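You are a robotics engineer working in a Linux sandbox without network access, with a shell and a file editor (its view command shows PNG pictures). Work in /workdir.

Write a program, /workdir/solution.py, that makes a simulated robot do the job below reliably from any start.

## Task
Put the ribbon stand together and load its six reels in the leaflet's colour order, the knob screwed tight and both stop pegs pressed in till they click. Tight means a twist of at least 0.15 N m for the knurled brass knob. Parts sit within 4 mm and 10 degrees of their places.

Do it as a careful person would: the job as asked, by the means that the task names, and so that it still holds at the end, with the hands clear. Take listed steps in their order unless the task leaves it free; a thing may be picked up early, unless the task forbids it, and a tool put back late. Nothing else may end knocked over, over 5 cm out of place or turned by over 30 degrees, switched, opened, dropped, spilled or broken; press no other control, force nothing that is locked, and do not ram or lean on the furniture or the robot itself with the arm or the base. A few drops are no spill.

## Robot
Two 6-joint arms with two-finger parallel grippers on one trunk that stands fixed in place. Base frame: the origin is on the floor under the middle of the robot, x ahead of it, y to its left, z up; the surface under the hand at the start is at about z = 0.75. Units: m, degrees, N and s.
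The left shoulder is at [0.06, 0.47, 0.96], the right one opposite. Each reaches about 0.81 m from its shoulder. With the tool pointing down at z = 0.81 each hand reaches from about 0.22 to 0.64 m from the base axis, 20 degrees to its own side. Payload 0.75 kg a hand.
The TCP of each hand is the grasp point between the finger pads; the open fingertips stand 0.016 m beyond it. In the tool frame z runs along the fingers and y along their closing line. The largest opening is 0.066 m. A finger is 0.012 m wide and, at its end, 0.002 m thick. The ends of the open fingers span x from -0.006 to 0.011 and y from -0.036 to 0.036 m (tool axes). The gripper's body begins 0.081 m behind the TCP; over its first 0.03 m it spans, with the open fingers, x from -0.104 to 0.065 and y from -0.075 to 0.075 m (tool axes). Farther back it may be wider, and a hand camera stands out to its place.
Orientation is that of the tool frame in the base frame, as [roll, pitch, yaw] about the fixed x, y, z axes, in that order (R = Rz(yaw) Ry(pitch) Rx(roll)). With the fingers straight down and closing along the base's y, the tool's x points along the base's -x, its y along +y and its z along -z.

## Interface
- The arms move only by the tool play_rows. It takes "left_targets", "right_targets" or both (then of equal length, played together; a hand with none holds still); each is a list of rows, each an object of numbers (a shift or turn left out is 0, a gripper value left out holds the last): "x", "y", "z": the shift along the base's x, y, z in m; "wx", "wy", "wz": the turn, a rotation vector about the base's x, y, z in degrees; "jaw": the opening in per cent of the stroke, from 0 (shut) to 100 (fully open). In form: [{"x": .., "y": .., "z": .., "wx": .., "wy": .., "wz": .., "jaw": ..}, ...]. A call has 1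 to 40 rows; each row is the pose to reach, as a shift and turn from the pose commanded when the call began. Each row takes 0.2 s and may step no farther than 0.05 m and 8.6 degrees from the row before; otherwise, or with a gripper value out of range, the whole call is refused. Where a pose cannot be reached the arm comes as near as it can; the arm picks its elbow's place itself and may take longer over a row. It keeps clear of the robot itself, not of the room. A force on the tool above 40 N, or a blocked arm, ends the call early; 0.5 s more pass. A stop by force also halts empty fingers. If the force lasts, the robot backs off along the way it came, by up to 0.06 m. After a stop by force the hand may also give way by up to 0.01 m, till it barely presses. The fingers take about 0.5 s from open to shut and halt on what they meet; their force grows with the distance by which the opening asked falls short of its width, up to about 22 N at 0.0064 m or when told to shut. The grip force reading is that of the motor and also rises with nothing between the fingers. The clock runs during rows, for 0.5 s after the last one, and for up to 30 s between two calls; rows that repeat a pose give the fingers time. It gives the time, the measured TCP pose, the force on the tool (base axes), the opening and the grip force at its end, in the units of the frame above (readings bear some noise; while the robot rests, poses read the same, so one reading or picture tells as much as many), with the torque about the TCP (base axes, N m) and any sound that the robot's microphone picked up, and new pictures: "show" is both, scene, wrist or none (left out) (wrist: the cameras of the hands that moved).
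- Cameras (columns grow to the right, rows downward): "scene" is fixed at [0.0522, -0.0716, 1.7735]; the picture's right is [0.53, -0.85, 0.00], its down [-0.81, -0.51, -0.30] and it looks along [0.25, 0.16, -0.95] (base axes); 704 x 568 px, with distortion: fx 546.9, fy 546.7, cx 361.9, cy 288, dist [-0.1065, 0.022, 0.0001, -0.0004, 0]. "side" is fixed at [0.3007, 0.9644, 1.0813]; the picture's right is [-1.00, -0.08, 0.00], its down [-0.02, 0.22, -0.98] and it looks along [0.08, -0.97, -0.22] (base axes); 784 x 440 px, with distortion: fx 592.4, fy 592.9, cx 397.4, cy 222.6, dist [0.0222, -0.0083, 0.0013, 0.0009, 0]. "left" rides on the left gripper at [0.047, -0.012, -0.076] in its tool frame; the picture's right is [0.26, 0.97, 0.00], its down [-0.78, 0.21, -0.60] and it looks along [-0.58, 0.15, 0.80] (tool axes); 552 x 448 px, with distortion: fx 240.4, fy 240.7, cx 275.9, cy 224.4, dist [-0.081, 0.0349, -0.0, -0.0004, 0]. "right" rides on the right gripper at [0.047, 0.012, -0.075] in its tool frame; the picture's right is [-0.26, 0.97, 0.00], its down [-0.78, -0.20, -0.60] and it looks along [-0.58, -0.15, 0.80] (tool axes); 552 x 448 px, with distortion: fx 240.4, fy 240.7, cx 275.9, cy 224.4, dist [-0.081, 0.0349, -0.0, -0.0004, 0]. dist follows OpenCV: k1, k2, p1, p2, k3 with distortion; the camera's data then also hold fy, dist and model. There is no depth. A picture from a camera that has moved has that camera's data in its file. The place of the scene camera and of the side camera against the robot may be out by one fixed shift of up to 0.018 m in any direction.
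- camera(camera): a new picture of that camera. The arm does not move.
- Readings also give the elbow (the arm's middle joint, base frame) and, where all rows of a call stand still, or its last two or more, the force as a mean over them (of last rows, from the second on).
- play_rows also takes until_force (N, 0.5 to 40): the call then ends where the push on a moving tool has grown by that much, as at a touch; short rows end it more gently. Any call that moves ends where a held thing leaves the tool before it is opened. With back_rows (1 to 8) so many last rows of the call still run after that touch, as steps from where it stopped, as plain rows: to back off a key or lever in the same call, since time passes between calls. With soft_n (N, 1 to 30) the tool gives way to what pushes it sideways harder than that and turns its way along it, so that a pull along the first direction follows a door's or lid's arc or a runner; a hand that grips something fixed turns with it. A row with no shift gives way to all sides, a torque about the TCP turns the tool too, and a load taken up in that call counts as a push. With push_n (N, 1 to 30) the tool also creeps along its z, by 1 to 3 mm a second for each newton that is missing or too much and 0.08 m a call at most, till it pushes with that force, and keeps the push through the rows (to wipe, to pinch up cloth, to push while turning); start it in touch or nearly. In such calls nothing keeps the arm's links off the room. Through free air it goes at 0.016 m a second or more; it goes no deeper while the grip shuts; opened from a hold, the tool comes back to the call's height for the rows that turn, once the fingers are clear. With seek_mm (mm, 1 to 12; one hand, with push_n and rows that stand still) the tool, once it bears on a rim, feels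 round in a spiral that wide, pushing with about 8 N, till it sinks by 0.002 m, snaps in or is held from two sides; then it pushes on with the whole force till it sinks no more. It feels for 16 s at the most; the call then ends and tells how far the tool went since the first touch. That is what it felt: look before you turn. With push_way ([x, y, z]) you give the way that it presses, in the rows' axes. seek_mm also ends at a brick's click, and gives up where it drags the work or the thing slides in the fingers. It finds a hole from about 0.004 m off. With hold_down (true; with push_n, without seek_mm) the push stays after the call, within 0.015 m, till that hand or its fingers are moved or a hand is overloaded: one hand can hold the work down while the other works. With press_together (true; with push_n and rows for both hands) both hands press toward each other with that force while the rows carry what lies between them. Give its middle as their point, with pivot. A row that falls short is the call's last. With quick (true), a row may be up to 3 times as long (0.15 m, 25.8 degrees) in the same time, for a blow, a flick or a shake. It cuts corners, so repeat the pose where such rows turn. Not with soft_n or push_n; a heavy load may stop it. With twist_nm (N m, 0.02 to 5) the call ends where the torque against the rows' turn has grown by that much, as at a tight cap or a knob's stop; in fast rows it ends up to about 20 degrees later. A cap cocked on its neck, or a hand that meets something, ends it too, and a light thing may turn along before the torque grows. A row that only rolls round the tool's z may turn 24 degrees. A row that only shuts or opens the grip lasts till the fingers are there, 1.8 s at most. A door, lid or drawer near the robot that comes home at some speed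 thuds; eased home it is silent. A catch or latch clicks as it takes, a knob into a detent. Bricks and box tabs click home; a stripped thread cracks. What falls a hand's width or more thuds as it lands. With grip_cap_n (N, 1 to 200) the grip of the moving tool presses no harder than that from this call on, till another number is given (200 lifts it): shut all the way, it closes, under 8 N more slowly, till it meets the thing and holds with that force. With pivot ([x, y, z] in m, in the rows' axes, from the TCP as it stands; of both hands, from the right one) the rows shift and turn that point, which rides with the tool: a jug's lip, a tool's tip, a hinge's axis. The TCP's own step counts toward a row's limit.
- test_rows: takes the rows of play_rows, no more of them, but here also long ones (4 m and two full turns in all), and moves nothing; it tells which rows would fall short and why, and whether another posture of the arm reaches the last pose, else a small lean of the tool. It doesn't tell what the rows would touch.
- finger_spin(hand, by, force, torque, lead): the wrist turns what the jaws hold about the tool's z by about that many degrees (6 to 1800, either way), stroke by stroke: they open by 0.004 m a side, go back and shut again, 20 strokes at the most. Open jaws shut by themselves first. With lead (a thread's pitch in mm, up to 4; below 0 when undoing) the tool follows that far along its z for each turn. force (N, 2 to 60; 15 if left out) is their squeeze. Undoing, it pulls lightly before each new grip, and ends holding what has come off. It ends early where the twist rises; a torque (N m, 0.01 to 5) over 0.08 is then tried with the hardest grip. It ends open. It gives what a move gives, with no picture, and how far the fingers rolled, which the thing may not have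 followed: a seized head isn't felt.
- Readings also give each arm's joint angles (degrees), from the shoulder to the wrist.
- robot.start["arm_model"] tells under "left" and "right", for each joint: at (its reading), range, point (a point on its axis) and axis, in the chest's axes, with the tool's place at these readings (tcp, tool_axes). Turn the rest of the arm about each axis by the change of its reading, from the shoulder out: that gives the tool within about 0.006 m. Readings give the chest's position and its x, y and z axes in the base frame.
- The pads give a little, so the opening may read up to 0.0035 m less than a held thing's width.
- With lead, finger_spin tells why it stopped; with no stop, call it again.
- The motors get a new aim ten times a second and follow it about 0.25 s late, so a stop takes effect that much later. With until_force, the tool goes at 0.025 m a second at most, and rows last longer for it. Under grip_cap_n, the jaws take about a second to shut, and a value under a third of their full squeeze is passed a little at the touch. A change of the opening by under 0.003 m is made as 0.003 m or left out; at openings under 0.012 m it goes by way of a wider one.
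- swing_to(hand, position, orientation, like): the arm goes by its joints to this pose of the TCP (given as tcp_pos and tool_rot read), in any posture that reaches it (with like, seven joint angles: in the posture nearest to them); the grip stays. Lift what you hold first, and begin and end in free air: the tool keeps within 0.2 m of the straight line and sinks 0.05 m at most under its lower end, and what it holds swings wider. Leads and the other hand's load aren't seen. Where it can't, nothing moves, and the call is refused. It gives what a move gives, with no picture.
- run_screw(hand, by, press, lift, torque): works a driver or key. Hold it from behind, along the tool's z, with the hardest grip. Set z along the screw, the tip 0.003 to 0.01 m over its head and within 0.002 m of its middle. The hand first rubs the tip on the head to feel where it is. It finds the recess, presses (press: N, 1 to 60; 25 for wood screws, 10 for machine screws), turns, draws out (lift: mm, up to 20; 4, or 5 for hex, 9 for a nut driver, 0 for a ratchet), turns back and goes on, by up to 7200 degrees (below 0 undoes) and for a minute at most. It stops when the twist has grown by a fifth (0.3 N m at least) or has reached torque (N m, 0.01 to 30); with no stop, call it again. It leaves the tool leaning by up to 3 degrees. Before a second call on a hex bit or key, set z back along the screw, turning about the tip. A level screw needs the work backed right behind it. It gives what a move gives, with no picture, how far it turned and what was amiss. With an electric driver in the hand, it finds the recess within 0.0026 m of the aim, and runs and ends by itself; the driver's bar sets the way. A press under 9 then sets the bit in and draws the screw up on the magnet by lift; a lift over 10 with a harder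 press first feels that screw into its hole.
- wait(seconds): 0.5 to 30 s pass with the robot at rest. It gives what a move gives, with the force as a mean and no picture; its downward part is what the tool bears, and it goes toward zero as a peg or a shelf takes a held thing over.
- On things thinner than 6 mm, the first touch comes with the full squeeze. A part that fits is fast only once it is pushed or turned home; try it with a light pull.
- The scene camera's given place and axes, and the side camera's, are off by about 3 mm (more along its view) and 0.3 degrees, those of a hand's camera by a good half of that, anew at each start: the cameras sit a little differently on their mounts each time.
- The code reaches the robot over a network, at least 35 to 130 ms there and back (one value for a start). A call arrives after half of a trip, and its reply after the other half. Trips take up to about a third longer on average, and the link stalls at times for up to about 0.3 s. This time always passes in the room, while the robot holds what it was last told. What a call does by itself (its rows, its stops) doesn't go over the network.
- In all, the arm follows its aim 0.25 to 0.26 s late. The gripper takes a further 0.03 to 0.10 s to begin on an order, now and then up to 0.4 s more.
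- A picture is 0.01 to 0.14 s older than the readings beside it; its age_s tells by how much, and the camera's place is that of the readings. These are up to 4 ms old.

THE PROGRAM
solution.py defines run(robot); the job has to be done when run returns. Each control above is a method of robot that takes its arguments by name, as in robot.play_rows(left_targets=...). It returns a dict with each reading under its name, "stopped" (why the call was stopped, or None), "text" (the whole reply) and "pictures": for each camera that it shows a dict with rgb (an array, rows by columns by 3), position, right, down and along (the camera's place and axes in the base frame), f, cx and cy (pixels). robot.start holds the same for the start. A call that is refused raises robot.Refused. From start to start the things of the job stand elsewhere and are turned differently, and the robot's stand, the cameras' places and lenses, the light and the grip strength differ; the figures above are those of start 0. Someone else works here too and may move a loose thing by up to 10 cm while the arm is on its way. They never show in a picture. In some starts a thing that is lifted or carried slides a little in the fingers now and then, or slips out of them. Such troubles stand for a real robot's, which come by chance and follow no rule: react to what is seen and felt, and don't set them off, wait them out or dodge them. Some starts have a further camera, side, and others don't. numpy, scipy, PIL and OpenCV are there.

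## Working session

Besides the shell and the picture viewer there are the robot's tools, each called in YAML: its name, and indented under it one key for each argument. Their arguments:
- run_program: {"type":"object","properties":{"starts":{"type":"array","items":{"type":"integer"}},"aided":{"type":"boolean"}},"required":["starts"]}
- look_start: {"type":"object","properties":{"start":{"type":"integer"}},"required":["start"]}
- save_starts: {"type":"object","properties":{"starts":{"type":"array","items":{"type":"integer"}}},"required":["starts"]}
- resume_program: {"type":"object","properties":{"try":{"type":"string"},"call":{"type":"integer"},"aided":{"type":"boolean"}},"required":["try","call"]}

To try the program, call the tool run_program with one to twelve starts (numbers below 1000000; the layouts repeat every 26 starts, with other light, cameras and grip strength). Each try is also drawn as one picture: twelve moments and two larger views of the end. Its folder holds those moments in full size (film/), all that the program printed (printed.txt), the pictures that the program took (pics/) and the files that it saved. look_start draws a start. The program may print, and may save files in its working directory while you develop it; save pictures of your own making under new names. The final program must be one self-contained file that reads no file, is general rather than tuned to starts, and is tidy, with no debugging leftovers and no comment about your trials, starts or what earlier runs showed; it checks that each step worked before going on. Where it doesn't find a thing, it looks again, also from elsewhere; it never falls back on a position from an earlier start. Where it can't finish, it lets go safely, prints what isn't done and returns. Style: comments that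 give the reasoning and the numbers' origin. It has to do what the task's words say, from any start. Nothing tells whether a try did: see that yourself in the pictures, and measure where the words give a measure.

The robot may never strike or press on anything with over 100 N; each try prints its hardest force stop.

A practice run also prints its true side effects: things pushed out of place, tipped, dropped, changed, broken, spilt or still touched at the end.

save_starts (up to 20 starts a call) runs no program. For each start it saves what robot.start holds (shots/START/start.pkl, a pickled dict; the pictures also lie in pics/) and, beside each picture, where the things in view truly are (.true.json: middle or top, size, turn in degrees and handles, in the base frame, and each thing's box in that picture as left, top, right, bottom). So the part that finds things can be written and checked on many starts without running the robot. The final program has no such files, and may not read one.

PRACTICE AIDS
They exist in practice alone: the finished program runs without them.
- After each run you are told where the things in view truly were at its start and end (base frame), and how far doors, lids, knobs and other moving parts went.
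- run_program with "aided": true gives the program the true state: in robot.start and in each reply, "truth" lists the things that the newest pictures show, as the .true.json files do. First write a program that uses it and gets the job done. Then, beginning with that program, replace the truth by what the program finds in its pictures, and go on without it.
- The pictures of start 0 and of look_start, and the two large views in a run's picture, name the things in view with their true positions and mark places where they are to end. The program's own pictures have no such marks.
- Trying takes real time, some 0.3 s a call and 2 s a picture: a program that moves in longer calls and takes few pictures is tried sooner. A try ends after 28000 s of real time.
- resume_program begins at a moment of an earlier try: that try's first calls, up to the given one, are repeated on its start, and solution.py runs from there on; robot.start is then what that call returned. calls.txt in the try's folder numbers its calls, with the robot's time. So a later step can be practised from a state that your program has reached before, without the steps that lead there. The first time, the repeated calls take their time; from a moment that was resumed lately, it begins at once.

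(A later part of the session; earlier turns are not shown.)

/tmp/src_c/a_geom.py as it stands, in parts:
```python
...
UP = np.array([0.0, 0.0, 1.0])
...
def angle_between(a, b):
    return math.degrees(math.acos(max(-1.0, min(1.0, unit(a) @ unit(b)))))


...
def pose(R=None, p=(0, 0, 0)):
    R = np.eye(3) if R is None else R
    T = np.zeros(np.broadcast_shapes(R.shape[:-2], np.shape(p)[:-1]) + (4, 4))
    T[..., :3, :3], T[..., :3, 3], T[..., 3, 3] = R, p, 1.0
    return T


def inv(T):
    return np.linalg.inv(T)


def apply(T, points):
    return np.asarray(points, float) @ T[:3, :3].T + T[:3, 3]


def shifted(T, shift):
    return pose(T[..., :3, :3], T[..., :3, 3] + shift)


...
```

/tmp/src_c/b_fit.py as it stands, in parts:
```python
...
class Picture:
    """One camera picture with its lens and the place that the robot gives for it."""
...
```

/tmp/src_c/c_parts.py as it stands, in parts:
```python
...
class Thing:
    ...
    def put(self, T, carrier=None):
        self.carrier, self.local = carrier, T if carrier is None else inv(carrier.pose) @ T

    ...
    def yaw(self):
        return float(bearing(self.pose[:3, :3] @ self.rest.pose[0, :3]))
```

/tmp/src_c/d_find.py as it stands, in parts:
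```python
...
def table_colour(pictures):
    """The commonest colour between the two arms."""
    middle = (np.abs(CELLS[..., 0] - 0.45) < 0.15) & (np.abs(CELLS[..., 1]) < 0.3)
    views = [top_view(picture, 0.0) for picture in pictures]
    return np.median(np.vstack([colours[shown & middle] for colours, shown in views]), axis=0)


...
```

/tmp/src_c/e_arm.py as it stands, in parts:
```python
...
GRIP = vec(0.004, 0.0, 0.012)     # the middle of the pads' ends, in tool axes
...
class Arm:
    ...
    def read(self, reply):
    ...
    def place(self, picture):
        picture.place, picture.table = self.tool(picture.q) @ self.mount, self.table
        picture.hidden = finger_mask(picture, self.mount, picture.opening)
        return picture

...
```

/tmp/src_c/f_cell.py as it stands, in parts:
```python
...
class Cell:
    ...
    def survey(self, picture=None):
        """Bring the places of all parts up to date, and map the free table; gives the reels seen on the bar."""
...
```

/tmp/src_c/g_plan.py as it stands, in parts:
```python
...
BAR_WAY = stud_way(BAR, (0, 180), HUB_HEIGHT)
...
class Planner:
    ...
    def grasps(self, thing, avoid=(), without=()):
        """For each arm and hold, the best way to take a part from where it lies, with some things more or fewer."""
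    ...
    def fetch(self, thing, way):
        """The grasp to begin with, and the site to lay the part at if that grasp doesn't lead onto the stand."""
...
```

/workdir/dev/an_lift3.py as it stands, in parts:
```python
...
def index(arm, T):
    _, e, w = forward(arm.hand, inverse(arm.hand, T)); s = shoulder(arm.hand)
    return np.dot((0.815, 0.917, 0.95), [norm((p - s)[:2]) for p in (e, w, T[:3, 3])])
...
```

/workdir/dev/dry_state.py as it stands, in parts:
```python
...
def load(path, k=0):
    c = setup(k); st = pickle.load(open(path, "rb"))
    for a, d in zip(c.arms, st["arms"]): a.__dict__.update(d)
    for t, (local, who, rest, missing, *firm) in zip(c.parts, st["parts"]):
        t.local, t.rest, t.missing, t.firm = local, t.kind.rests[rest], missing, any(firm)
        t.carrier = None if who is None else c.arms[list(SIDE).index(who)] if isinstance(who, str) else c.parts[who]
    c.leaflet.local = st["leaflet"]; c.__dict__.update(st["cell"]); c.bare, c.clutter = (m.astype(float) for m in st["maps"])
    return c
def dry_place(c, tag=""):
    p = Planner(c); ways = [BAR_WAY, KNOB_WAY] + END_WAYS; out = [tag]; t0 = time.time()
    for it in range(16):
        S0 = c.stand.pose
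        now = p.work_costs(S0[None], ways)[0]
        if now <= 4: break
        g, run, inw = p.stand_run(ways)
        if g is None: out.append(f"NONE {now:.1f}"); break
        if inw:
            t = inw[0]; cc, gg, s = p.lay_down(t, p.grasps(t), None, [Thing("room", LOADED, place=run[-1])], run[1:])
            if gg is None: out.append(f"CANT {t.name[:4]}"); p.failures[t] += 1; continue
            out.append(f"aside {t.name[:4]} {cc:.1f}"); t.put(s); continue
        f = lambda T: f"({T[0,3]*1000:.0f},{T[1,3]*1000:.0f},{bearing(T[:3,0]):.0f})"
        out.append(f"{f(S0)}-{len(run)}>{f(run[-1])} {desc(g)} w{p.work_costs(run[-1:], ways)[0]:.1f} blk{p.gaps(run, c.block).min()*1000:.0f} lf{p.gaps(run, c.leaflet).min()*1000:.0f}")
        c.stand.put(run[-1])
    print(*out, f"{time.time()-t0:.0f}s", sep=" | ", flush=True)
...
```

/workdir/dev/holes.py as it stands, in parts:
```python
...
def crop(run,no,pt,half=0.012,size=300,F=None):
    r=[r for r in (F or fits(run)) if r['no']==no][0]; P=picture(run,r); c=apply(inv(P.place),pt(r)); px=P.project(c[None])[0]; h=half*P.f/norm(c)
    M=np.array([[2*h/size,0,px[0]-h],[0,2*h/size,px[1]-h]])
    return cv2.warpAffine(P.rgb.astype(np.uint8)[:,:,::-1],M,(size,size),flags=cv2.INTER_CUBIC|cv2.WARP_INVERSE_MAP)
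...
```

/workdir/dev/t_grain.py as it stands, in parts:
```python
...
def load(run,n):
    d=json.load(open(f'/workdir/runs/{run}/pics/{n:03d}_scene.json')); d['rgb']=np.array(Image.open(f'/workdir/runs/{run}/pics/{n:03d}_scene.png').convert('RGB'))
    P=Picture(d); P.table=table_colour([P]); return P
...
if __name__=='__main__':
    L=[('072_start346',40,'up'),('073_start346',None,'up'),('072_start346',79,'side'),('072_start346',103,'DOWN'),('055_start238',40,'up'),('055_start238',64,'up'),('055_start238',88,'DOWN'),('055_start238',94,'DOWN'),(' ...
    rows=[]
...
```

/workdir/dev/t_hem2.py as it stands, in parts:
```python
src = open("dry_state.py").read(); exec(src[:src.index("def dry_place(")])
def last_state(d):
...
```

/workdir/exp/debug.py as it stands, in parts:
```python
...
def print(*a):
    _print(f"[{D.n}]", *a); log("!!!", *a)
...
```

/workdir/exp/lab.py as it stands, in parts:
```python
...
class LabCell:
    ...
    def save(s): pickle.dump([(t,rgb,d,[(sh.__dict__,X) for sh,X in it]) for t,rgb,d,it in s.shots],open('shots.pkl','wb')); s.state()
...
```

View /workdir/v/a.png

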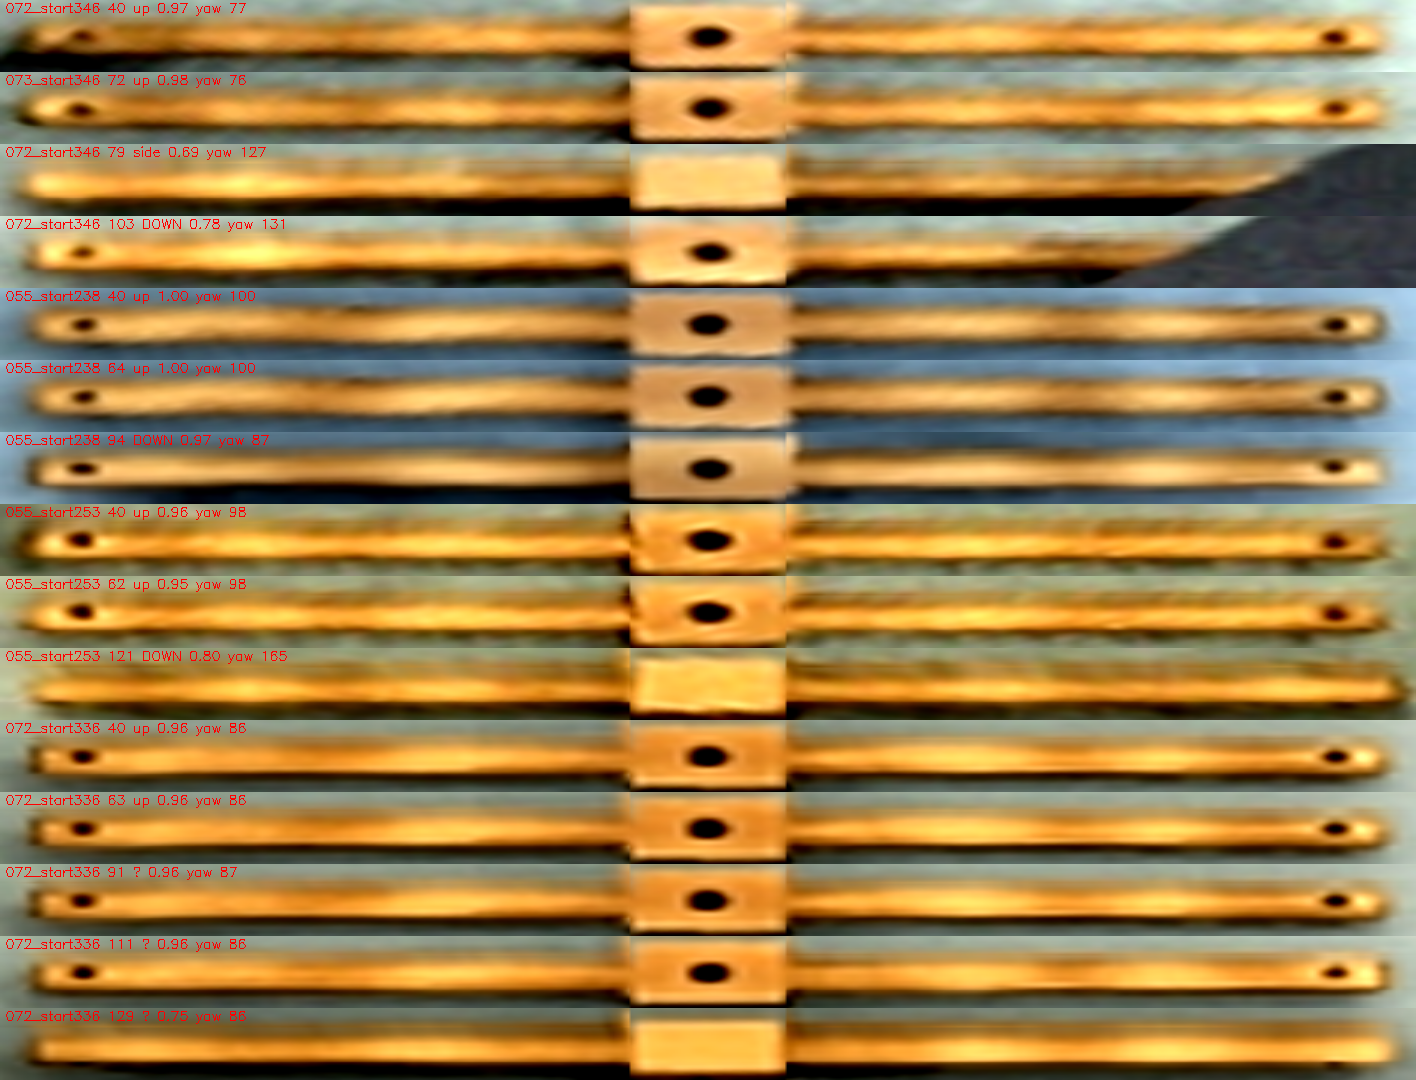

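```bash
cd /workdir; ls runs/072_start336/pics/*.png | sed -n 15,52p | xargs -n1 basename | tr '\n' ' '; sed -n 28,175p runs/072_start336/calls.txt | awk '{printf "%s %s %s | ", $1,$2,substr($4,1,3)}'; python3 - <<'E'
from PIL import Image, ImageDraw
import glob
fs=sorted(glob.glob('/workdir/runs/072_start336/pics/*.png'))
names=[f.split('/')[-1][:-4] for f in fs]; names=[n for n in names if 40<=int(n.split('_')[0])<=185][:25]
out=Image.new('RGB',(5*380,5*308))
for i,n in enumerate(names):
    im=Image.open(f'/workdir/runs/072_start336/pics/{n}.png')
    if 'scene' in n: im=im.crop((170,110,560,426))
    else: im=im.crop((70,50,482,384))
    im=im.resize((380,308),Image.LANCZOS); ImageDraw.Draw(im).text((5,5),n,fill=(255,255,0))
    out.paste(im,((i%5)*380,(i//5)*308))
out.save('/workdir/v/a.png')
E
```

```text
037_right.png 040_scene.png 044_left.png 048_left.png 063_scene.png 067_left.png 071_left.png 078_left.png 082_left.png 091_scene.png 094_left.png 101_left.png 111_scene.png 114_left.png 119_left.png 129_scene.png 132_left.png 140_right.png 146_right.png 152_right.png 155_right.png 163_scene.png 165_right.png 171_right.png 187_scene.png 190_right.png 196_right.png 203_right.png 205_right.png 214_scene.png 217_left.png 223_left.png 229_left.png 232_left.png 234_left.png 236_left.png 268_left.png 272_scene.png 28 67.9 cam | 29 102.2 pla | 30 102.3 cam | 31 119.4 pla | 32 120.3 pla | 33 120.4 cam | 34 122.2 pla | 35 123.0 swi | 36 123.9 swi | 37 123.9 cam | 38 125.5 pla | 39 126.3 swi | 40 127.1 swi | 41 128.7 pla | 42 130.4 pla | 43 131.4 pla | 44 132.2 swi | 45 133.9 pla | 46 136.5 pla | 47 141.3 pla | 48 142.0 pla | 49 142.1 cam | 50 149.8 pla | 51 152.1 pla | 52 152.2 cam | 53 154.6 pla | 54 155.4 swi | 55 156.2 swi | 56 156.2 cam | 57 157.7 pla | 58 158.5 swi |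 59 159.3 swi | 60 160.9 pla | 61 163.0 pla | 62 163.1 cam | 63 167.9 pla | 64 170.3 pla | 65 170.3 cam | 66 172.3 pla | 67 173.9 pla | 68 174.7 swi | 69 176.1 pla | 70 178.6 pla | 71 183.4 pla | 72 184.2 pla | 73 184.2 cam | 74 189.8 pla | 75 191.9 pla | 76 192.2 cam | 77 194.0 pla | 78 194.8 swi | 79 195.6 swi | 80 196.5 swi | 81 197.5 swi | 82 197.6 cam | 83 199.0 pla | 84 199.8 swi | 85 200.7 swi | 86 202.2 pla | 87 204.3 pla | 88 205.0 swi | 89 209.8 pla | 90 211.8 pla | 91 211.8 cam | 92 219.9 pla | 93 221.7 pla | 94 221.8 cam | 95 223.3 pla | 96 224.1 swi | 97 224.9 swi | 98 225.0 cam | 99 226.5 pla | 100 227.3 swi | 101 228.2 swi | 102 230.1 pla | 103 232.6 pla | 104 233.3 swi | 105 238.1 pla | 106 239.9 pla | 107 239.9 cam | 108 249.4 pla | 109 251.2 pla | 110 251.2 cam | 111 252.7 pla | 112 258.8 pla | 113 260.8 pla | 114 265.6 pla | 115 266.9 pla | 116 267.0 cam | 117 268.8 pla | 118 269.6 swi | 119 270.4 swi | 120 271.2 swi | 121 272.1 swi | 122 272.1 cam | 123 273.6 pla | 124 274.4 swi | 125 275.3 swi | 126 276.9 pla | 127 279.0 pla | 128 279.2 cam | 129 283.5 pla | 130 283.5 cam | 131 285.1 pla | 132 286.7 pla | 133 287.5 swi | 134 289.2 pla | 135 291.8 pla | 136 296.6 pla | 137 297.7 pla | 138 297.8 cam | 139 303.4 pla | 140 303.4 cam | 141 305.2 pla | 142 306.0 swi | 143 306.9 swi | 144 307.7 swi | 145 308.5 swi | 146 308.6 cam | 147 310.1 pla | 148 310.9 swi | 149 311.7 swi | 150 313.2 pla | 151 314.4 pla | 152 316.6 pla | 153 318.7 pla | 154 319.9 pla | 155 320.8 swi | 156 322.1 pla | 157 324.7 pla | 158 329.5 pla | 159 331.2 pla | 160 331.3 cam | 161 338.1 pla | 162 339.4 pla | 163 339.4 cam | 164 341.2 pla | 165 342.0 swi | 166 342.8 swi | 167 343.7 swi | 168 344.5 swi | 169 344.5 cam | 170 345.8 pla | 171 346.6 swi | 172 347.5 swi | 173 349.0 pla | 174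 351.2 pla | 175 351.2 cam | 
```

View /workdir/v/a.png

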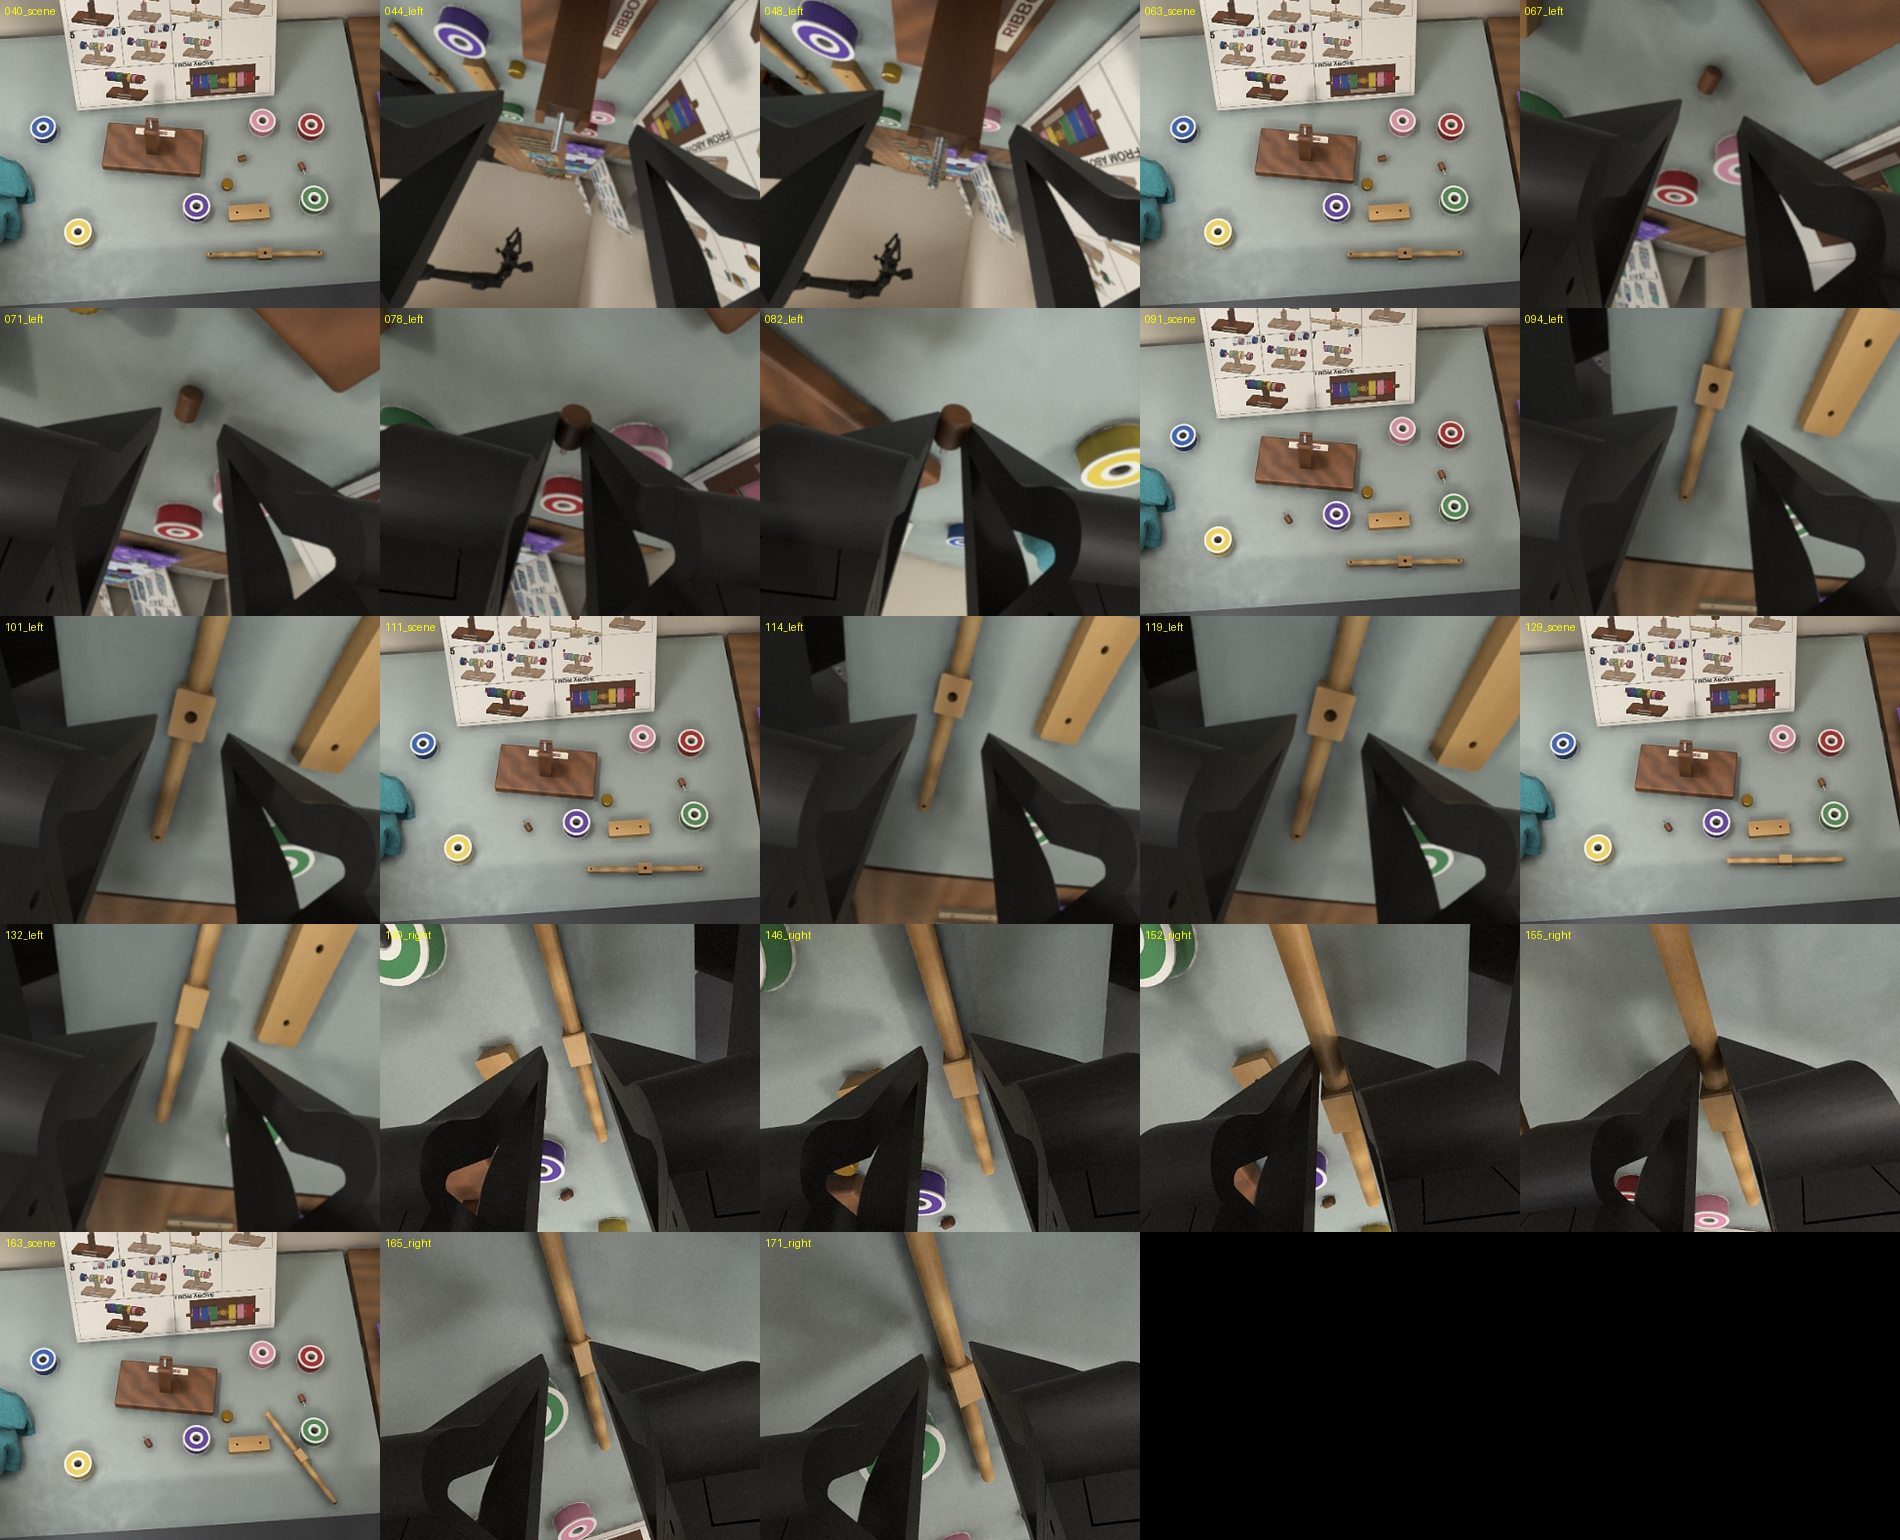

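```bash
cd /workdir; for d in runs/0[4-7]*; do if ! grep -q FORCED $d/printed.txt 2>/dev/null; then grep -H "left the tool\|not in the fingers\|another face" $d/printed.txt | cut -c1-150; fi; done; ls -d runs/0[4-7]* | wc -l; echo; grep -h "PICK cross bar" runs/0[5-7]*/log.txt | awk '{print $10, $NF}' | awk '{printf "%d %s\n",$1,$2}' | sort | uniq -c; grep -l "ROLL cross" runs/*/log.txt
cd dev; cat > t_barhold.py <<'E'
src = open("dry_state.py").read(); exec(src[:src.index("def dry_place(")])
c = load('/workdir/runs/073_start346/ov/state_0028.pkl', 8); p = Planner(c); T0 = c.bar.pose
print(T0[:3,3], c.bar.yaw())
def hd(g):
    T = g.site @ inv(g.hold.part); pt = apply(inv(g.hold.part), GRIP)
    return f"{g.arm.hand[0]} x{pt[0]*1000:.0f} tilt{angle_between(T[:3,2],-UP):.0f} c{g.cost:.1f}"
for dx in (0.002,0, -0.002, -0.004, -0.006, -0.01):
    c.bar.put(shifted(T0, (dx, 0, 0))); gs = p.grasps(c.bar)
    print(dx, [hd(g) for g in gs[:8]])
    cost, g, site = p.fetch(c.bar, BAR_WAY); print('   fetch', round(cost,1), hd(g), site is not None and site[:3,3])
E
python3 t_barhold.py
```

```text
runs/043_start61/printed.txt:[211] knob: the right arm was stopped: stopped in row 7 (right hand): the held thing left the tool; the commanded pose is
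runs/043_start64/printed.txt:[114] cross bar: the left arm was stopped: stopped in row 8 (left hand): the held thing left the tool; the commanded pose
runs/043_start64/printed.txt:[200] knob: the left arm was stopped: stopped in row 6 (left hand): the held thing left the tool; the commanded pose is n
runs/045_start57/printed.txt:[127] knob: the left arm was stopped: stopped in row 5 (left hand): the held thing left the tool; the commanded pose is n
runs/045_start76/printed.txt:[62] cross bar: the left arm was stopped: stopped in row 8 (left hand): the held thing left the tool; the commanded pose 
runs/049_start86/printed.txt:[113] bar: the cross bar is not in the fingers
runs/056_start300/printed.txt:second stop peg: the right arm was stopped: stopped in row 6 (right hand): the held thing left the tool; the commanded p
runs/056_start309/printed.txt:knob: the right arm was stopped: stopped in row 11 (right hand): the held thing left the tool; the commanded pose is now
runs/061_start309/printed.txt:turn 15 limit 0.15 -> stopped in row 26 (left hand): the held thing left the tool; the commanded pose is now the q6 42.8
runs/065_start316/printed.txt:knob: the left arm was stopped: stopped in row 6 (left hand): the held thing left the tool; the commanded pose is now th
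runs/072_start336/printed.txt:cross bar: the left arm was stopped: stopped in row 5 (left hand): the held thing left the tool; the commanded pose is n
runs/072_start336/printed.txt:cross bar: the left arm was stopped: stopped in row 7 (left hand): the held thing left the tool; the commanded pose is n
145

     10 0 False
     62 0 True
     10 1 False
      4 1 True
      1 3 True
      1 4 False
      2 5 False
runs/049_start86/log.txt
runs/051_start86/log.txt
runs/055_start245/log.txt
runs/055_start250/log.txt
runs/055_start253/log.txt
[0.23 0.11 0.76] 76.15036828790916
0.002 ['l x0 tilt14 c0.6', 'l x0 tilt14 c0.7', 'l x-0 tilt18 c0.7', 'l x0 tilt18 c0.9', 'l x-0 tilt18 c0.9', 'l x0 tilt18 c1.0', 'l x-1 tilt28 c1.1', 'l x1 tilt28 c1.3']
   fetch 3.7 l x0 tilt14 c0.6 [0.27 0.13 0.76]
0 ['l x0 tilt14 c0.6', 'l x-0 tilt18 c0.8', 'l x0 tilt14 c0.8', 'l x0 tilt18 c1.0', 'l x-0 tilt18 c1.1', 'l x0 tilt18 c1.1', 'l x-1 tilt28 c1.2', 'l x1 tilt28 c1.5']
   fetch 3.8 l x0 tilt14 c0.6 [0.27 0.13 0.76]
-0.002 ['l x0 tilt14 c0.8', 'l x-0 tilt18 c1.0', 'l x0 tilt14 c1.0', 'l x0 tilt18 c1.2', 'l x-0 tilt18 c1.3', 'l x0 tilt18 c1.3', 'l x-1 tilt28 c1.4', 'l x1 tilt28 c1.7']
   fetch 4.0 l x0 tilt14 c0.8 [0.27 0.13 0.76]
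-0.004 ['l x0 tilt14 c1.0', 'l x-0 tilt18 c1.2', 'l x0 tilt14 c1.3', 'l x0 tilt18 c1.5', 'l x0 tilt18 c1.6', 'l x-0 tilt18 c1.6', 'l x-1 tilt28 c1.7', 'l x1 tilt28 c2.1']
   fetch 4.2 l x0 tilt14 c1.0 [0.27 0.13 0.76]
-0.006 ['l x0 tilt14 c1.3', 'l x-0 tilt18 c1.5', 'l x0 tilt14 c1.6', 'l x0 tilt18 c1.8', 'l x0 tilt18 c1.9', 'l x-0 tilt18 c2.0', 'l x-1 tilt28 c2.0', 'l x1 tilt28 c2.4']
   fetch 4.5 l x0 tilt14 c1.3 [0.27 0.13 0.76]
-0.01 ['l x0 tilt14 c2.1', 'l x-0 tilt18 c2.3', 'l x30 tilt28 c4.0', 'l x-30 tilt28 c4.0', 'l x-60 tilt28 c4.0', 'l x-100 tilt28 c4.1', 'l x100 tilt28 c4.1', 'l x60 tilt28 c4.1']
   fetch 5.3 l x0 tilt14 c2.1 [0.27 0.13 0.76]
```

```bash
cd /workdir; sed -n 140,338p src/f_cell.py; grep -n "def strain" -A26 src/e_arm.py; grep -n "PLATFORM" src/*.py
```

```text
            if not part.known:
                self.find(picture, part)
        self.map_table(picture)
        return self.measure_reels(picture)

    def measure_reels(self, picture):
        """The reels' own edges stay out of the stand's fit, or an error in their places would keep itself up."""
        stand, reels, seen = self.stand, [reel for reel in self.reels.values() if reel.firm], []
        if reels and stand.known:
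            fit = fit_thing(picture, stand, [stand.pose], ON_TABLE, 0.0, self.known(stand), but=reels)
            for reel in reels:
                x = ribbon_place(picture, fit.pose @ self.bar.local, reel)
                if x is not None:
                    reel.local[0, 3] = x
                    seen.append(reel)
        return seen

    def map_table(self, picture):
        lit, bare = bare_cells(picture)
        parts = [part for part in self.known(self.platform, self.leaflet) if not any(map(part.rides, self.arms))]
        # The parts stand on bare table; 8 mm round them belong to their blurred edges.
        bare = (bare & self.top) | ndimage.binary_dilation(covered(picture, parts), iterations=4)
        self.bare = GRID * ndimage.distance_transform_edt(ndimage.binary_closing(bare, iterations=2))
        clutter = ndimage.binary_opening(lit & ~bare, iterations=3)
        self.clutter = GRID * ndimage.distance_transform_edt(~clutter)

    def require(self, *parts):
        """Make sure that the parts and the leaflet are found; the hands look where the scene camera can't."""
        def wanting():
            return [thing for thing in (self.leaflet, *parts) if not thing.known]

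        for arm in self.arms:
            for picture in self.tour(arm) if wanting() and arm.table is not None else ():
                if self.order is None:
                    self.order, self.leaflet.local = read_leaflet(picture) or (None, None)
                for part in parts:
                    if not part.known:
                        self.find(picture, part)
                if not wanting():
                    break
        if wanting():
            raise Trouble(f"the {wanting()[0].name} is not to be seen")

    # -- The joints' offsets ------------------------------------------------
    def calibrate(self):
        """Find each joint's offset, each hand camera's seat and the scene camera's error.

        All three cameras look at the same parts; the errors are those that make them agree.
        """
        scene = self.scene_picture()
        self.survey(scene)
        views = []
        for arm in self.arms:
            pictures = list(self.tour(arm))
            if not arm.find_mount(pictures):
                raise Trouble(f"the {arm.hand} camera does not make out its fingers")
            arm.table = table_colour(pictures)
            views += [(arm, picture) for picture in pictures]
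        given = scene.place @ inv(self.scene_error)
        for rough in (True, False):
            marks = self.landmarks(scene, None, False)
            for arm, picture in views:
                marks += self.landmarks(arm.place(picture), arm, rough)
            misses = self.adjust(marks, given)
            scene.place = given @ self.scene_error
            for part in self.parts:
                part.missing = True
            self.survey(scene)
        for arm in self.arms:
            agreeing = {id(mark.picture) for mark, miss in zip(marks, misses) if mark.arm is arm and miss < 2.5}
            if len(agreeing) < 3:
                raise Trouble(f"the {arm.hand} camera does not agree with the others")

    def landmarks(self, picture, arm, rough):
        """Where the picture shows the reels' middles and two points each of the bar and the stand."""
        marks = []
        for part in (self.stand, self.bar, *self.reels.values()):
            if not part.known:
                continue
            if rough:
                near = np.linalg.norm((CELLS - part.pose[:3, 3])[..., :2], axis=-1) < 0.09
                fit = search(picture, part, self.known(part), [part.rest], near, rough=True)
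            else:
                fit = fit_thing(picture, part, [part.pose], ON_TABLE * (2, 2, 1, 1, 1, 3), 0.01, self.known(part))
            if fit and fit.share > 0.7 and fit.amount > (25 if part.kind is REEL else 60):
                way = np.sign(fit.pose[:3, 0] @ part.pose[:3, 0])
                for x in (0.0,) if part.kind is REEL else (-0.07, 0.07):
                    marks.append(Landmark((part.name, x), apply(part.pose, (x, 0, 0))[:2], part.rest.pose[2, 3],
                                          arm, picture, apply(fit.X, (way * x, 0, 0))))
        return marks

    def adjust(self, marks, given):
        """Solve for the errors and the landmarks' places together; gives each sighting's miss in its own scatter."""
        keys = list(dict.fromkeys(mark.key for mark in marks))
        places = np.array([next(mark.place for mark in marks if mark.key == key) for key in keys])
        # Joints read up to 6 degrees out; the scene camera sits 0.3 degrees and up to 2 cm off.
        scatter = np.concatenate([np.full(12, 3.0), np.radians(np.full(3, 0.3)), np.full(3, 0.012)])

        def misses(values):
            rows = []
            for mark in marks:
                if mark.arm is None:
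                    camera = twist(given, values[12:18])
                else:
                    offset = values[:12].reshape(2, 6)[self.arms.index(mark.arm)]
                    camera = forward(mark.arm.hand, mark.picture.q + offset)[0] @ mark.arm.mount
                point = np.append(values[18:].reshape(-1, 2)[keys.index(mark.key)], TABLE + mark.height)
                miss = frame(mark.seen, (1, 0, 0)).T @ ((point - camera[:3, 3]) @ camera[:3, :3] - mark.seen)
                # Across its ray a sighting is good to 2 mm; along it, it rests on the apparent size.
                rows.append(miss / (0.002, 0.002, 0.002 + 6 * norm(mark.seen) ** 2 / mark.picture.f))
            return np.array(rows)

        def residuals(values, weights):
            return np.concatenate([(misses(values) * weights[:, None]).ravel(), values[:18] / scatter])

        values = np.concatenate([arm.offset for arm in self.arms] + [np.zeros(6), places.ravel()])
        weights = np.ones(len(marks))
        # Wrong sightings lose their weight step by step.
        for leeway in (8.0, 4.0, 2.5, 2.5):
            values = least_squares(residuals, values, args=(weights,), x_scale="jac", max_nfev=8).x
            sizes = np.linalg.norm(misses(values), axis=1)
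            weights = 1 / (1 + (sizes / leeway) ** 2)
        for arm, offset in zip(self.arms, values[:12].reshape(2, 6)):
            arm.offset = offset
        self.scene_error = twist(np.eye(4), values[12:18])
        return sizes

    # -- Looking closely ----------------------------------------------------
    def watch(self, picture, part, reach, pivot=(0, 0, 0)):
        """Take a loose part's place from a close picture, seeking it as far as `reach`; a plan bears half of that."""
        before = part.pose
        # From afar a peg is a few pixels, and shadows mislead about which way it points.
        turns = part.rest.turns if part.kind is PEG and reach > 0.01 else (0,)
        guesses, others = [turned(before, rot_z(turn)) for turn in turns], self.known(part)
        if part.kind is STAND:
            # Free to tilt from the start, the tall stand could settle with its top one edge aside.
            level = fit_thing(picture, part, guesses, ON_TABLE * (0.1, 0.1, 1, 1, 1, 1), reach, others)
            fit = fit_thing(picture, part, [level.pose], ON_TABLE, 0.0, others)
        else:
            fit = fit_thing(picture, part, guesses, ON_TABLE, reach, others)
        if reach > 0.01 and len(part.kind.rests) > 1:
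            self.check_rest(picture, part, fit)
        # In the hand's own shadow colours mislead; clear edges at the very place are proof enough.
        sure = part.kind is STAND or fit.share > 0.65 and gap(fit.pose, before)[0] < 0.006
        if fit.share > part.kind.share and (sure or colour_match(picture, part, fit.pose) > 0.1):
            part.put(part.levelled(fit.pose, pivot))
            distance = norm(apply(part.pose, pivot) - apply(before, pivot))
            if distance < reach / 2 + 0.004 and gap(part.pose, before)[1] < 25.0:
                return
        else:
            part.missing = True
        raise Moved(f"the {part.name} is not where it was")

    def check_rest(self, picture, part, fit):
        """A part may have fallen on another face than the fit has it; its outline tells, and its hole."""
        def merit(rest, fit):
            return fit.share * (shows_hole(picture, fit.pose[:3, 3] + rest.pose[2, 3] * UP) in (rest.holed, None))

        present, site = part.rest, part.pose @ inv(part.rest.pose)
        best = max(merit(present, fit) + 0.15, part.kind.share)
        for rest in part.kind.rests if best < 0.95 else ():
            guesses = site @ pose(rot_z(vec(*rest.turns))) @ rest.pose
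            other = fit_thing(picture, part, guesses, ON_TABLE, 0.02, self.known(part))
            if rest is not present and merit(rest, other) > best:
                best, part.rest = merit(rest, other), rest
                part.put(part.levelled(other.pose))
        if part.rest is not present:
            raise Moved(f"the {part.name} lies on another face")

    def check_grip(self, arm, part=None):
        part = part or self.held(arm)
        if not part.kind.widths[0] < arm.width < part.kind.widths[1]:
            if part.carrier is arm:
                part.lose()
            raise Trouble(f"the {part.name} is not in the fingers")

    def measure_hold(self, arm, picture):
        """Find how the part lies in the fingers, since it may slide; tells whether the picture shows it."""
        self.check_grip(arm)
        part = self.held(arm)
        others, axes = self.known(part), arm.pose[:3, :3]
        if part.kind is PEG:
            # The margin round the fingers would hide most of a peg. Its pin is a mirror and its head
            # looks alike at any tilt, so the tilt stays as it was when the peg lay on the table.
            unmasked, spread = picture.showing(picture.rgb), IN_HAND * (0.05, 0.02, 0.05, 1, 0.5, 1)
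            near, far = (fit_thing(unmasked, part, [part.pose], spread, reach, others, axes) for reach in (0.0, 0.004))
            # The bar's hole can pass for the pin, so only a clearly better fit shows a slide.
            fit = far if far.share > near.share + 0.15 else near
            fit.pose[:3, :3] = part.pose[:3, :3]
        else:
            fit = fit_thing(picture, part, [part.pose], IN_HAND, 0.0, others, axes)
            if fit.share <= part.kind.share:
                guesses = [turned(part.pose, rot(axes[:, 1] * turn)) for turn in (0, -15, 15)]
                fit = fit_thing(picture, part, guesses, 3 * IN_HAND, 0.006, others, axes)
        if fit.share > part.kind.share:
            part.put(fit.pose, arm)
        return fit.share > part.kind.share


126:    def strain(self, runs, width, obstacles):
127-        """How awkward each run of tool poses is, from 0 up; infinite where it can't be done.
128-
129-        A joint within 25 degrees of its end costs up to 2, and so does a gap of under 15 mm.
130-        """
131-        q, margins = self.margins(runs)
132-        # The last 10 degrees of the elbow give only 5 mm of reach; they are kept for corrections.
133-        margins = margins.min(-2) - (0, 0, 10, 0, 3, 0)
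134-        cost = 2 * (np.maximum(1 - margins / 25, 0) ** 2).sum(-1)
135-        cost += 0.3 * ((q[..., 3::2] / (120, 180)) ** 2).sum(-1).max(-1)
136-        cost[(margins.min(-1) < 4) | (np.ptp(q, axis=-2).max(-1) > 90)] = np.inf
137-        able = np.isfinite(cost)
138-        centres, radii = self.balls(q[able], width)
139-        over_table = (centres[..., 2] - radii - TABLE)[..., 2 * len(FINGER_BALLS):]
140-        room = np.minimum(obstacles.clearance(centres, radii).min((1, 2)), over_table.min((1, 2)))
141-        room = np.minimum(room, self.off_platform(q[able], width).min(1))
142-        cost[able] += np.where(room > 0.001, 2 * np.maximum(1 - room / 0.015, 0) ** 2, np.inf)
143-        cost[able] += 300 * obstacles.crowding(centres, radii).max((1, 2))
144-        return cost
145-
146-    def band(self, q):
147-        """Command minus reading (degrees) at which each joint starts to turn down and up.
148-
149-        The joints are springs with dry friction. At the shoulder, sag and friction grow
150-        with how far out the elbow and the wrist are. The figures are the joints' measured lags.
151-        """
152-        _, elbow, wrist = forward(self.hand, q)
src/e_arm.py:34:PLATFORM_EDGE = 0.181
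src/e_arm.py:35:PLATFORM = Kind(Shape().box((-0.2, -0.6, 0.77), (PLATFORM_EDGE, 0.6, 0.836), "steel", edges=False))
src/e_arm.py:124:        return (PLATFORM.shape.distance(centres) - radii).min(-1) - 0.006
src/f_cell.py:27:        self.leaflet, self.platform = Thing("leaflet", LEAFLET), Thing("platform", PLATFORM, place=np.eye(4))
src/h_hand.py:45:        under = PLATFORM_EDGE + 0.003 - (moved_balls(part.pose, part.shape.balls)[:, 0] - part.shape.balls[:, 3]).min()
```

```bash
cd /workdir/dev; cat > t_barhold2.py <<'E'
src = open("dry_state.py").read(); exec(src[:src.index("def dry_place(")])
from PIL import Image
def pic(run,n,c):
    d=json.load(open(f'/workdir/runs/{run}/pics/{n:03d}_scene.json')); d['rgb']=np.array(Image.open(f'/workdir/runs/{run}/pics/{n:03d}_scene.png').convert('RGB'))
    P=Picture(d); P.place=P.place@c.scene_error; P.table=table_colour([P]); return P
def hd(g):
    T = g.site @ inv(g.hold.part); pt = apply(inv(g.hold.part), GRIP)
    return f"{g.arm.hand[0]} x{pt[0]*1000:.0f} tilt{angle_between(T[:3,2],-UP):.0f} c{g.cost:.1f}"
ims=[]
for run,n in (('073_start346',40),('072_start346',40),('072_start346',4)):
    c = load('/workdir/runs/073_start346/ov/state_0028.pkl', 8); p = Planner(c)
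    c.survey(pic(run,n,c)); print(run, c.bar.pose[:3,3]*1000, c.bar.yaw(), [a.offset for a in c.arms])
    gs = p.grasps(c.bar); print([hd(g) for g in gs[:10]])
    cost, g, site = p.fetch(c.bar, BAR_WAY); print('   fetch', round(cost,1), hd(g), site is not None and site[:3,3])
    ims.append(np.dstack([(c.bare>0)*120,(c.bare>0)*120,(c.clutter==0)*255]).astype(np.uint8)[::-1,::-1])
cv2.imwrite('/workdir/v/a.png',np.hstack(ims)); print(ims[0].shape)
E
python3 t_barhold2.py; grep -n "class Obstacles" -A42 ../src/*.py | cut -d- -f3-; grep -n "def bare_cells" -A22 ../src/d_find.py
```

```text
073_start346 [234.93 110.45 757.89] 76.15036828790916 [array([-1.06, -0.17, -0.16,  4.43, -2.64,  3.59]), array([-1.76, -1.37,  1.73,  2.23, -1.69, -1.21])]
['l x0 tilt14 c0.6', 'l x-0 tilt18 c0.8', 'l x0 tilt14 c0.8', 'l x0 tilt18 c1.0', 'l x-0 tilt18 c1.1', 'l x0 tilt18 c1.1', 'l x-1 tilt28 c1.2', 'l x1 tilt28 c1.5', 'l x-1 tilt28 c1.7', 'l x30 tilt28 c4.0']
   fetch 3.8 l x0 tilt14 c0.6 [0.27 0.13 0.76]
072_start346 [234.93 110.45 757.89] 76.15036828790916 [array([-1.06, -0.17, -0.16,  4.43, -2.64,  3.59]), array([-1.76, -1.37,  1.73,  2.23, -1.69, -1.21])]
['l x0 tilt14 c0.6', 'l x-0 tilt18 c0.8', 'l x0 tilt14 c0.8', 'l x0 tilt18 c1.0', 'l x-0 tilt18 c1.1', 'l x0 tilt18 c1.1', 'l x-1 tilt28 c1.2', 'l x1 tilt28 c1.5', 'l x-1 tilt28 c1.7', 'l x30 tilt28 c4.0']
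   fetch 3.8 l x0 tilt14 c0.6 [0.27 0.13 0.76]
072_start346 [234.93 110.45 757.89] 76.15036828790916 [array([-1.06, -0.17, -0.16,  4.43, -2.64,  3.59]), array([-1.76, -1.37,  1.73,  2.23, -1.69, -1.21])]
['l x0 tilt14 c0.6', 'l x-0 tilt18 c0.8', 'l x0 tilt14 c0.8', 'l x0 tilt18 c1.0', 'l x-0 tilt18 c1.1', 'l x0 tilt18 c1.1', 'l x-1 tilt28 c1.2', 'l x1 tilt28 c1.5', 'l x-1 tilt28 c1.7', 'l x30 tilt28 c4.0']
   fetch 3.8 l x0 tilt14 c0.6 [0.27 0.13 0.76]
(320, 600, 3)
../src/e_arm.py:12:class Obstacles:
    """Things to keep clear of, and a map of how far each cell of the table lies from unknown clutter."""

    def __init__(self, things, clutter):
        self.bodies, self.clutter = [(thing.shape, thing.pose) for thing in things], clutter

    def clearance(self, centres, radii):
        """The room round each ball, counted up to 5 cm."""
        points, radii = centres.reshape(-1, 3), np.broadcast_to(radii, centres.shape[:-1]).ravel()
        room = np.full(len(points), 0.05)
        for shape, T in self.bodies:
            near = np.flatnonzero(np.linalg.norm(points - T[:3, 3], axis=1) < shape.size + 0.05 + radii)
            room[near] = np.minimum(room[near], shape.distance(apply(inv(T), points[near])) - radii[near])
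        return room.reshape(centres.shape[:-1])

    def crowding(self, centres, radii):
        """How deep each ball is in the clutter, if that is 5 cm high."""
        above = np.maximum(centres[..., 2] - TABLE - 0.05, 0)
        return np.maximum(radii + 0.005 - np.hypot(self.clutter[cell_of(centres)], above), 0)


# The robot's own platform juts out 2 cm above the table's near edge.
PLATFORM_EDGE = 0.181
PLATFORM = Kind(Shape().box((-0.2, -0.6, 0.77), (PLATFORM_EDGE, 0.6, 0.836), "steel", edges=False))

FINGER_BALLS = np.array([(0.004, 0.002, 0.012, 0.004), (0.004, 0.003, 0.003, 0.007), (0.003, 0.006, -0.011, 0.011),
                         (0.009, 0.012, -0.028, 0.011), (-0.006, 0.012, -0.028, 0.011),
                         (0.016, 0.014, -0.052, 0.017), (-0.008, 0.014, -0.052, 0.017), (0.0, 0.014, -0.072, 0.02)])


def gripper_balls(hand, width):
    """Fingers, rail, body, wrist, the small camera (+x) and the big bracket (-x), in tool axes."""
    fingers = [np.column_stack([on_finger(FINGER_BALLS[:, :3], sign, width), FINGER_BALLS[:, 3]]) for sign in (-1, 1)]
    lens = -0.012 * SIDE[hand]
    body = [(0.0, y, -0.098, 0.021) for y in (-0.057, -0.028, 0.0, 0.028, 0.057)] + [
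        (-0.005, -0.02, -0.125, 0.033), (-0.005, 0.02, -0.125, 0.033), (-0.005, 0, -0.16, 0.036), (0, 0, -0.2, 0.045),
        (0.052, lens, -0.082, 0.015), (0.033, lens, -0.088, 0.009), (-0.045, 0, -0.135, 0.018),
        (-0.087, -0.009, -0.116, 0.02), (-0.087, 0.009, -0.116, 0.02), (-0.07, 0, -0.135, 0.024)]
    return np.vstack(fingers + [body])


def moved_balls(T, balls):
    """The centres of balls carried by one pose or many."""
54:def bare_cells(picture):
55-    """The cells that are lit, and those of them that have the table's hue."""
56-    colours, shown = top_view(picture, 0.0)
57-    tone = tones(cv2.GaussianBlur(colours, (0, 0), 1.0), picture.table)
58-    lit = shown & (tone[..., 2] > -1.0)
59-    return lit, lit & (greyness(tone) > 0.3)
60-
61-
62-def table_top(picture):
63-    """The job's own table, as wide as its large bare patches reach. The next table bears other people's things."""
64-    # Nearer and farther, the platform and the wall are as grey as the table and run on past its end.
65-    middle = np.abs(CELLS[..., 0] - 0.4) < 0.14
66-    patches, _ = ndimage.label(ndimage.binary_opening(bare_cells(picture)[1] & middle, iterations=3))
67-    sizes = np.bincount(patches.ravel())
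68-    across = CELLS[(patches > 0) & (sizes[patches] >= min(sizes[1:].max(), 0.03 / GRID ** 2)), 1]
69-    return (CELLS[..., 1] >= across.min()) & (CELLS[..., 1] <= across.max())
70-
71-
72-def rectangle(length, width, yaw, size):
73-    offsets = np.arange(-size, size + 1) * GRID
74-    u, v = np.moveaxis(np.stack(np.meshgrid(offsets, offsets, indexing="ij"), -1) @ rot_z(yaw)[:2, :2], -1, 0)
75-    return np.clip((length / 2 - np.abs(u)) / GRID + 0.5, 0, 1) * np.clip((width / 2 - np.abs(v)) / GRID + 0.5, 0, 1)
76-
```

```bash
cd /workdir; python3 - <<'E'
import json,glob,numpy as np
np.set_printoptions(precision=3,suppress=True)
for run in ('073_start346','072_start346'):
    for f in sorted(glob.glob(f'/workdir/runs/{run}/pics/0[4-8]*_left.json')):
        d=json.load(open(f)); R=np.array([d['right'],d['down'],d['along']]).T
        M=np.array([[0.26,0.97,0],[-0.78,0.21,-0.60],[-0.58,0.15,0.80]]).T
        Rt=R@np.linalg.inv(M); p=np.array(d['position'])-Rt@np.array([0.047,-0.012,-0.076])
        print(run,f[-13:-5],p,'z',Rt[:,2],'x',Rt[:,0])
E
cd dev; cat >> t_barhold2.py <<'E'
# as the hand saw it
def hpic(run,n,c):
    d=json.load(open(f'/workdir/runs/{run}/pics/{n:03d}_left.json')); d['rgb']=np.array(Image.open(f'/workdir/runs/{run}/pics/{n:03d}_left.png').convert('RGB')); return d
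for seed in range(6):
    g_=np.random.default_rng(seed); c = load('/workdir/runs/073_start346/ov/state_0028.pkl', 8); p = Planner(c)
    c.bar.put(shifted(c.bar.pose,(*g_.normal(0,.002,2),0))); 
    cost, g, site = p.fetch(c.bar, BAR_WAY); print('   fetch', round(cost,1), hd(g), site is not None and site[:3,3])
E
python3 t_barhold2.py | tail -6
```

```text
073_start346 044_left [0.253 0.115 0.834] z [-0.189  0.144 -0.971] x [0.361 0.923 0.07 ]
073_start346 051_left [0.243 0.118 0.797] z [-0.203  0.14  -0.969] x [0.371 0.92  0.059]
073_start346 060_left [0.238 0.12  0.82 ] z [-0.195  0.147 -0.97 ] x [0.364 0.922 0.071]
073_start346 062_left [0.264 0.133 0.816] z [ 0.022  0.089 -0.996] x [0.373 0.916 0.094]
073_start346 075_left [0.263 0.15  0.838] z [-0.055 -0.125 -0.991] x [ 0.392  0.904 -0.132]
073_start346 082_left [0.261 0.141 0.8  ] z [-0.057 -0.131 -0.99 ] x [ 0.396  0.901 -0.138]
073_start346 089_left [0.259 0.135 0.821] z [-0.059 -0.127 -0.99 ] x [ 0.393  0.903 -0.135]
072_start346 044_left [0.254 0.115 0.833] z [-0.194  0.149 -0.97 ] x [0.358 0.924 0.075]
072_start346 048_left [0.272 0.105 0.827] z [-0.409  0.209 -0.888] x [0.366 0.922 0.053]
072_start346 051_left [0.272 0.09  0.827] z [-0.409  0.209 -0.888] x [0.36  0.925 0.057]
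072_start346 058_left [0.254 0.104 0.792] z [-0.422  0.206 -0.883] x [0.364 0.924 0.046]
072_start346 068_left [0.244 0.104 0.82 ] z [-0.42   0.194 -0.886] x [0.359 0.926 0.037]
072_start346 071_left [0.326 0.172 0.821] z [-0.368 -0.497 -0.786] x [-0.649  0.736 -0.157]
072_start346 082_left [0.31  0.213 0.831] z [-0.477  0.171 -0.862] x [-0.342  0.859  0.365]
072_start346 087_left [0.291 0.215 0.799] z [-0.478  0.164 -0.863] x [-0.339  0.864  0.356]
   fetch 3.8 l x0 tilt14 c0.6 [0.27 0.13 0.76]
   fetch 3.8 l x0 tilt14 c0.6 [0.27 0.13 0.76]
   fetch 3.8 l x0 tilt14 c0.6 [0.27 0.13 0.76]
   fetch 3.7 l x0 tilt14 c0.5 [0.27 0.1  0.76]
   fetch 3.9 l x0 tilt14 c0.7 [0.27 0.13 0.76]
   fetch 3.9 l x0 tilt14 c0.8 [0.27 0.1  0.76]
```

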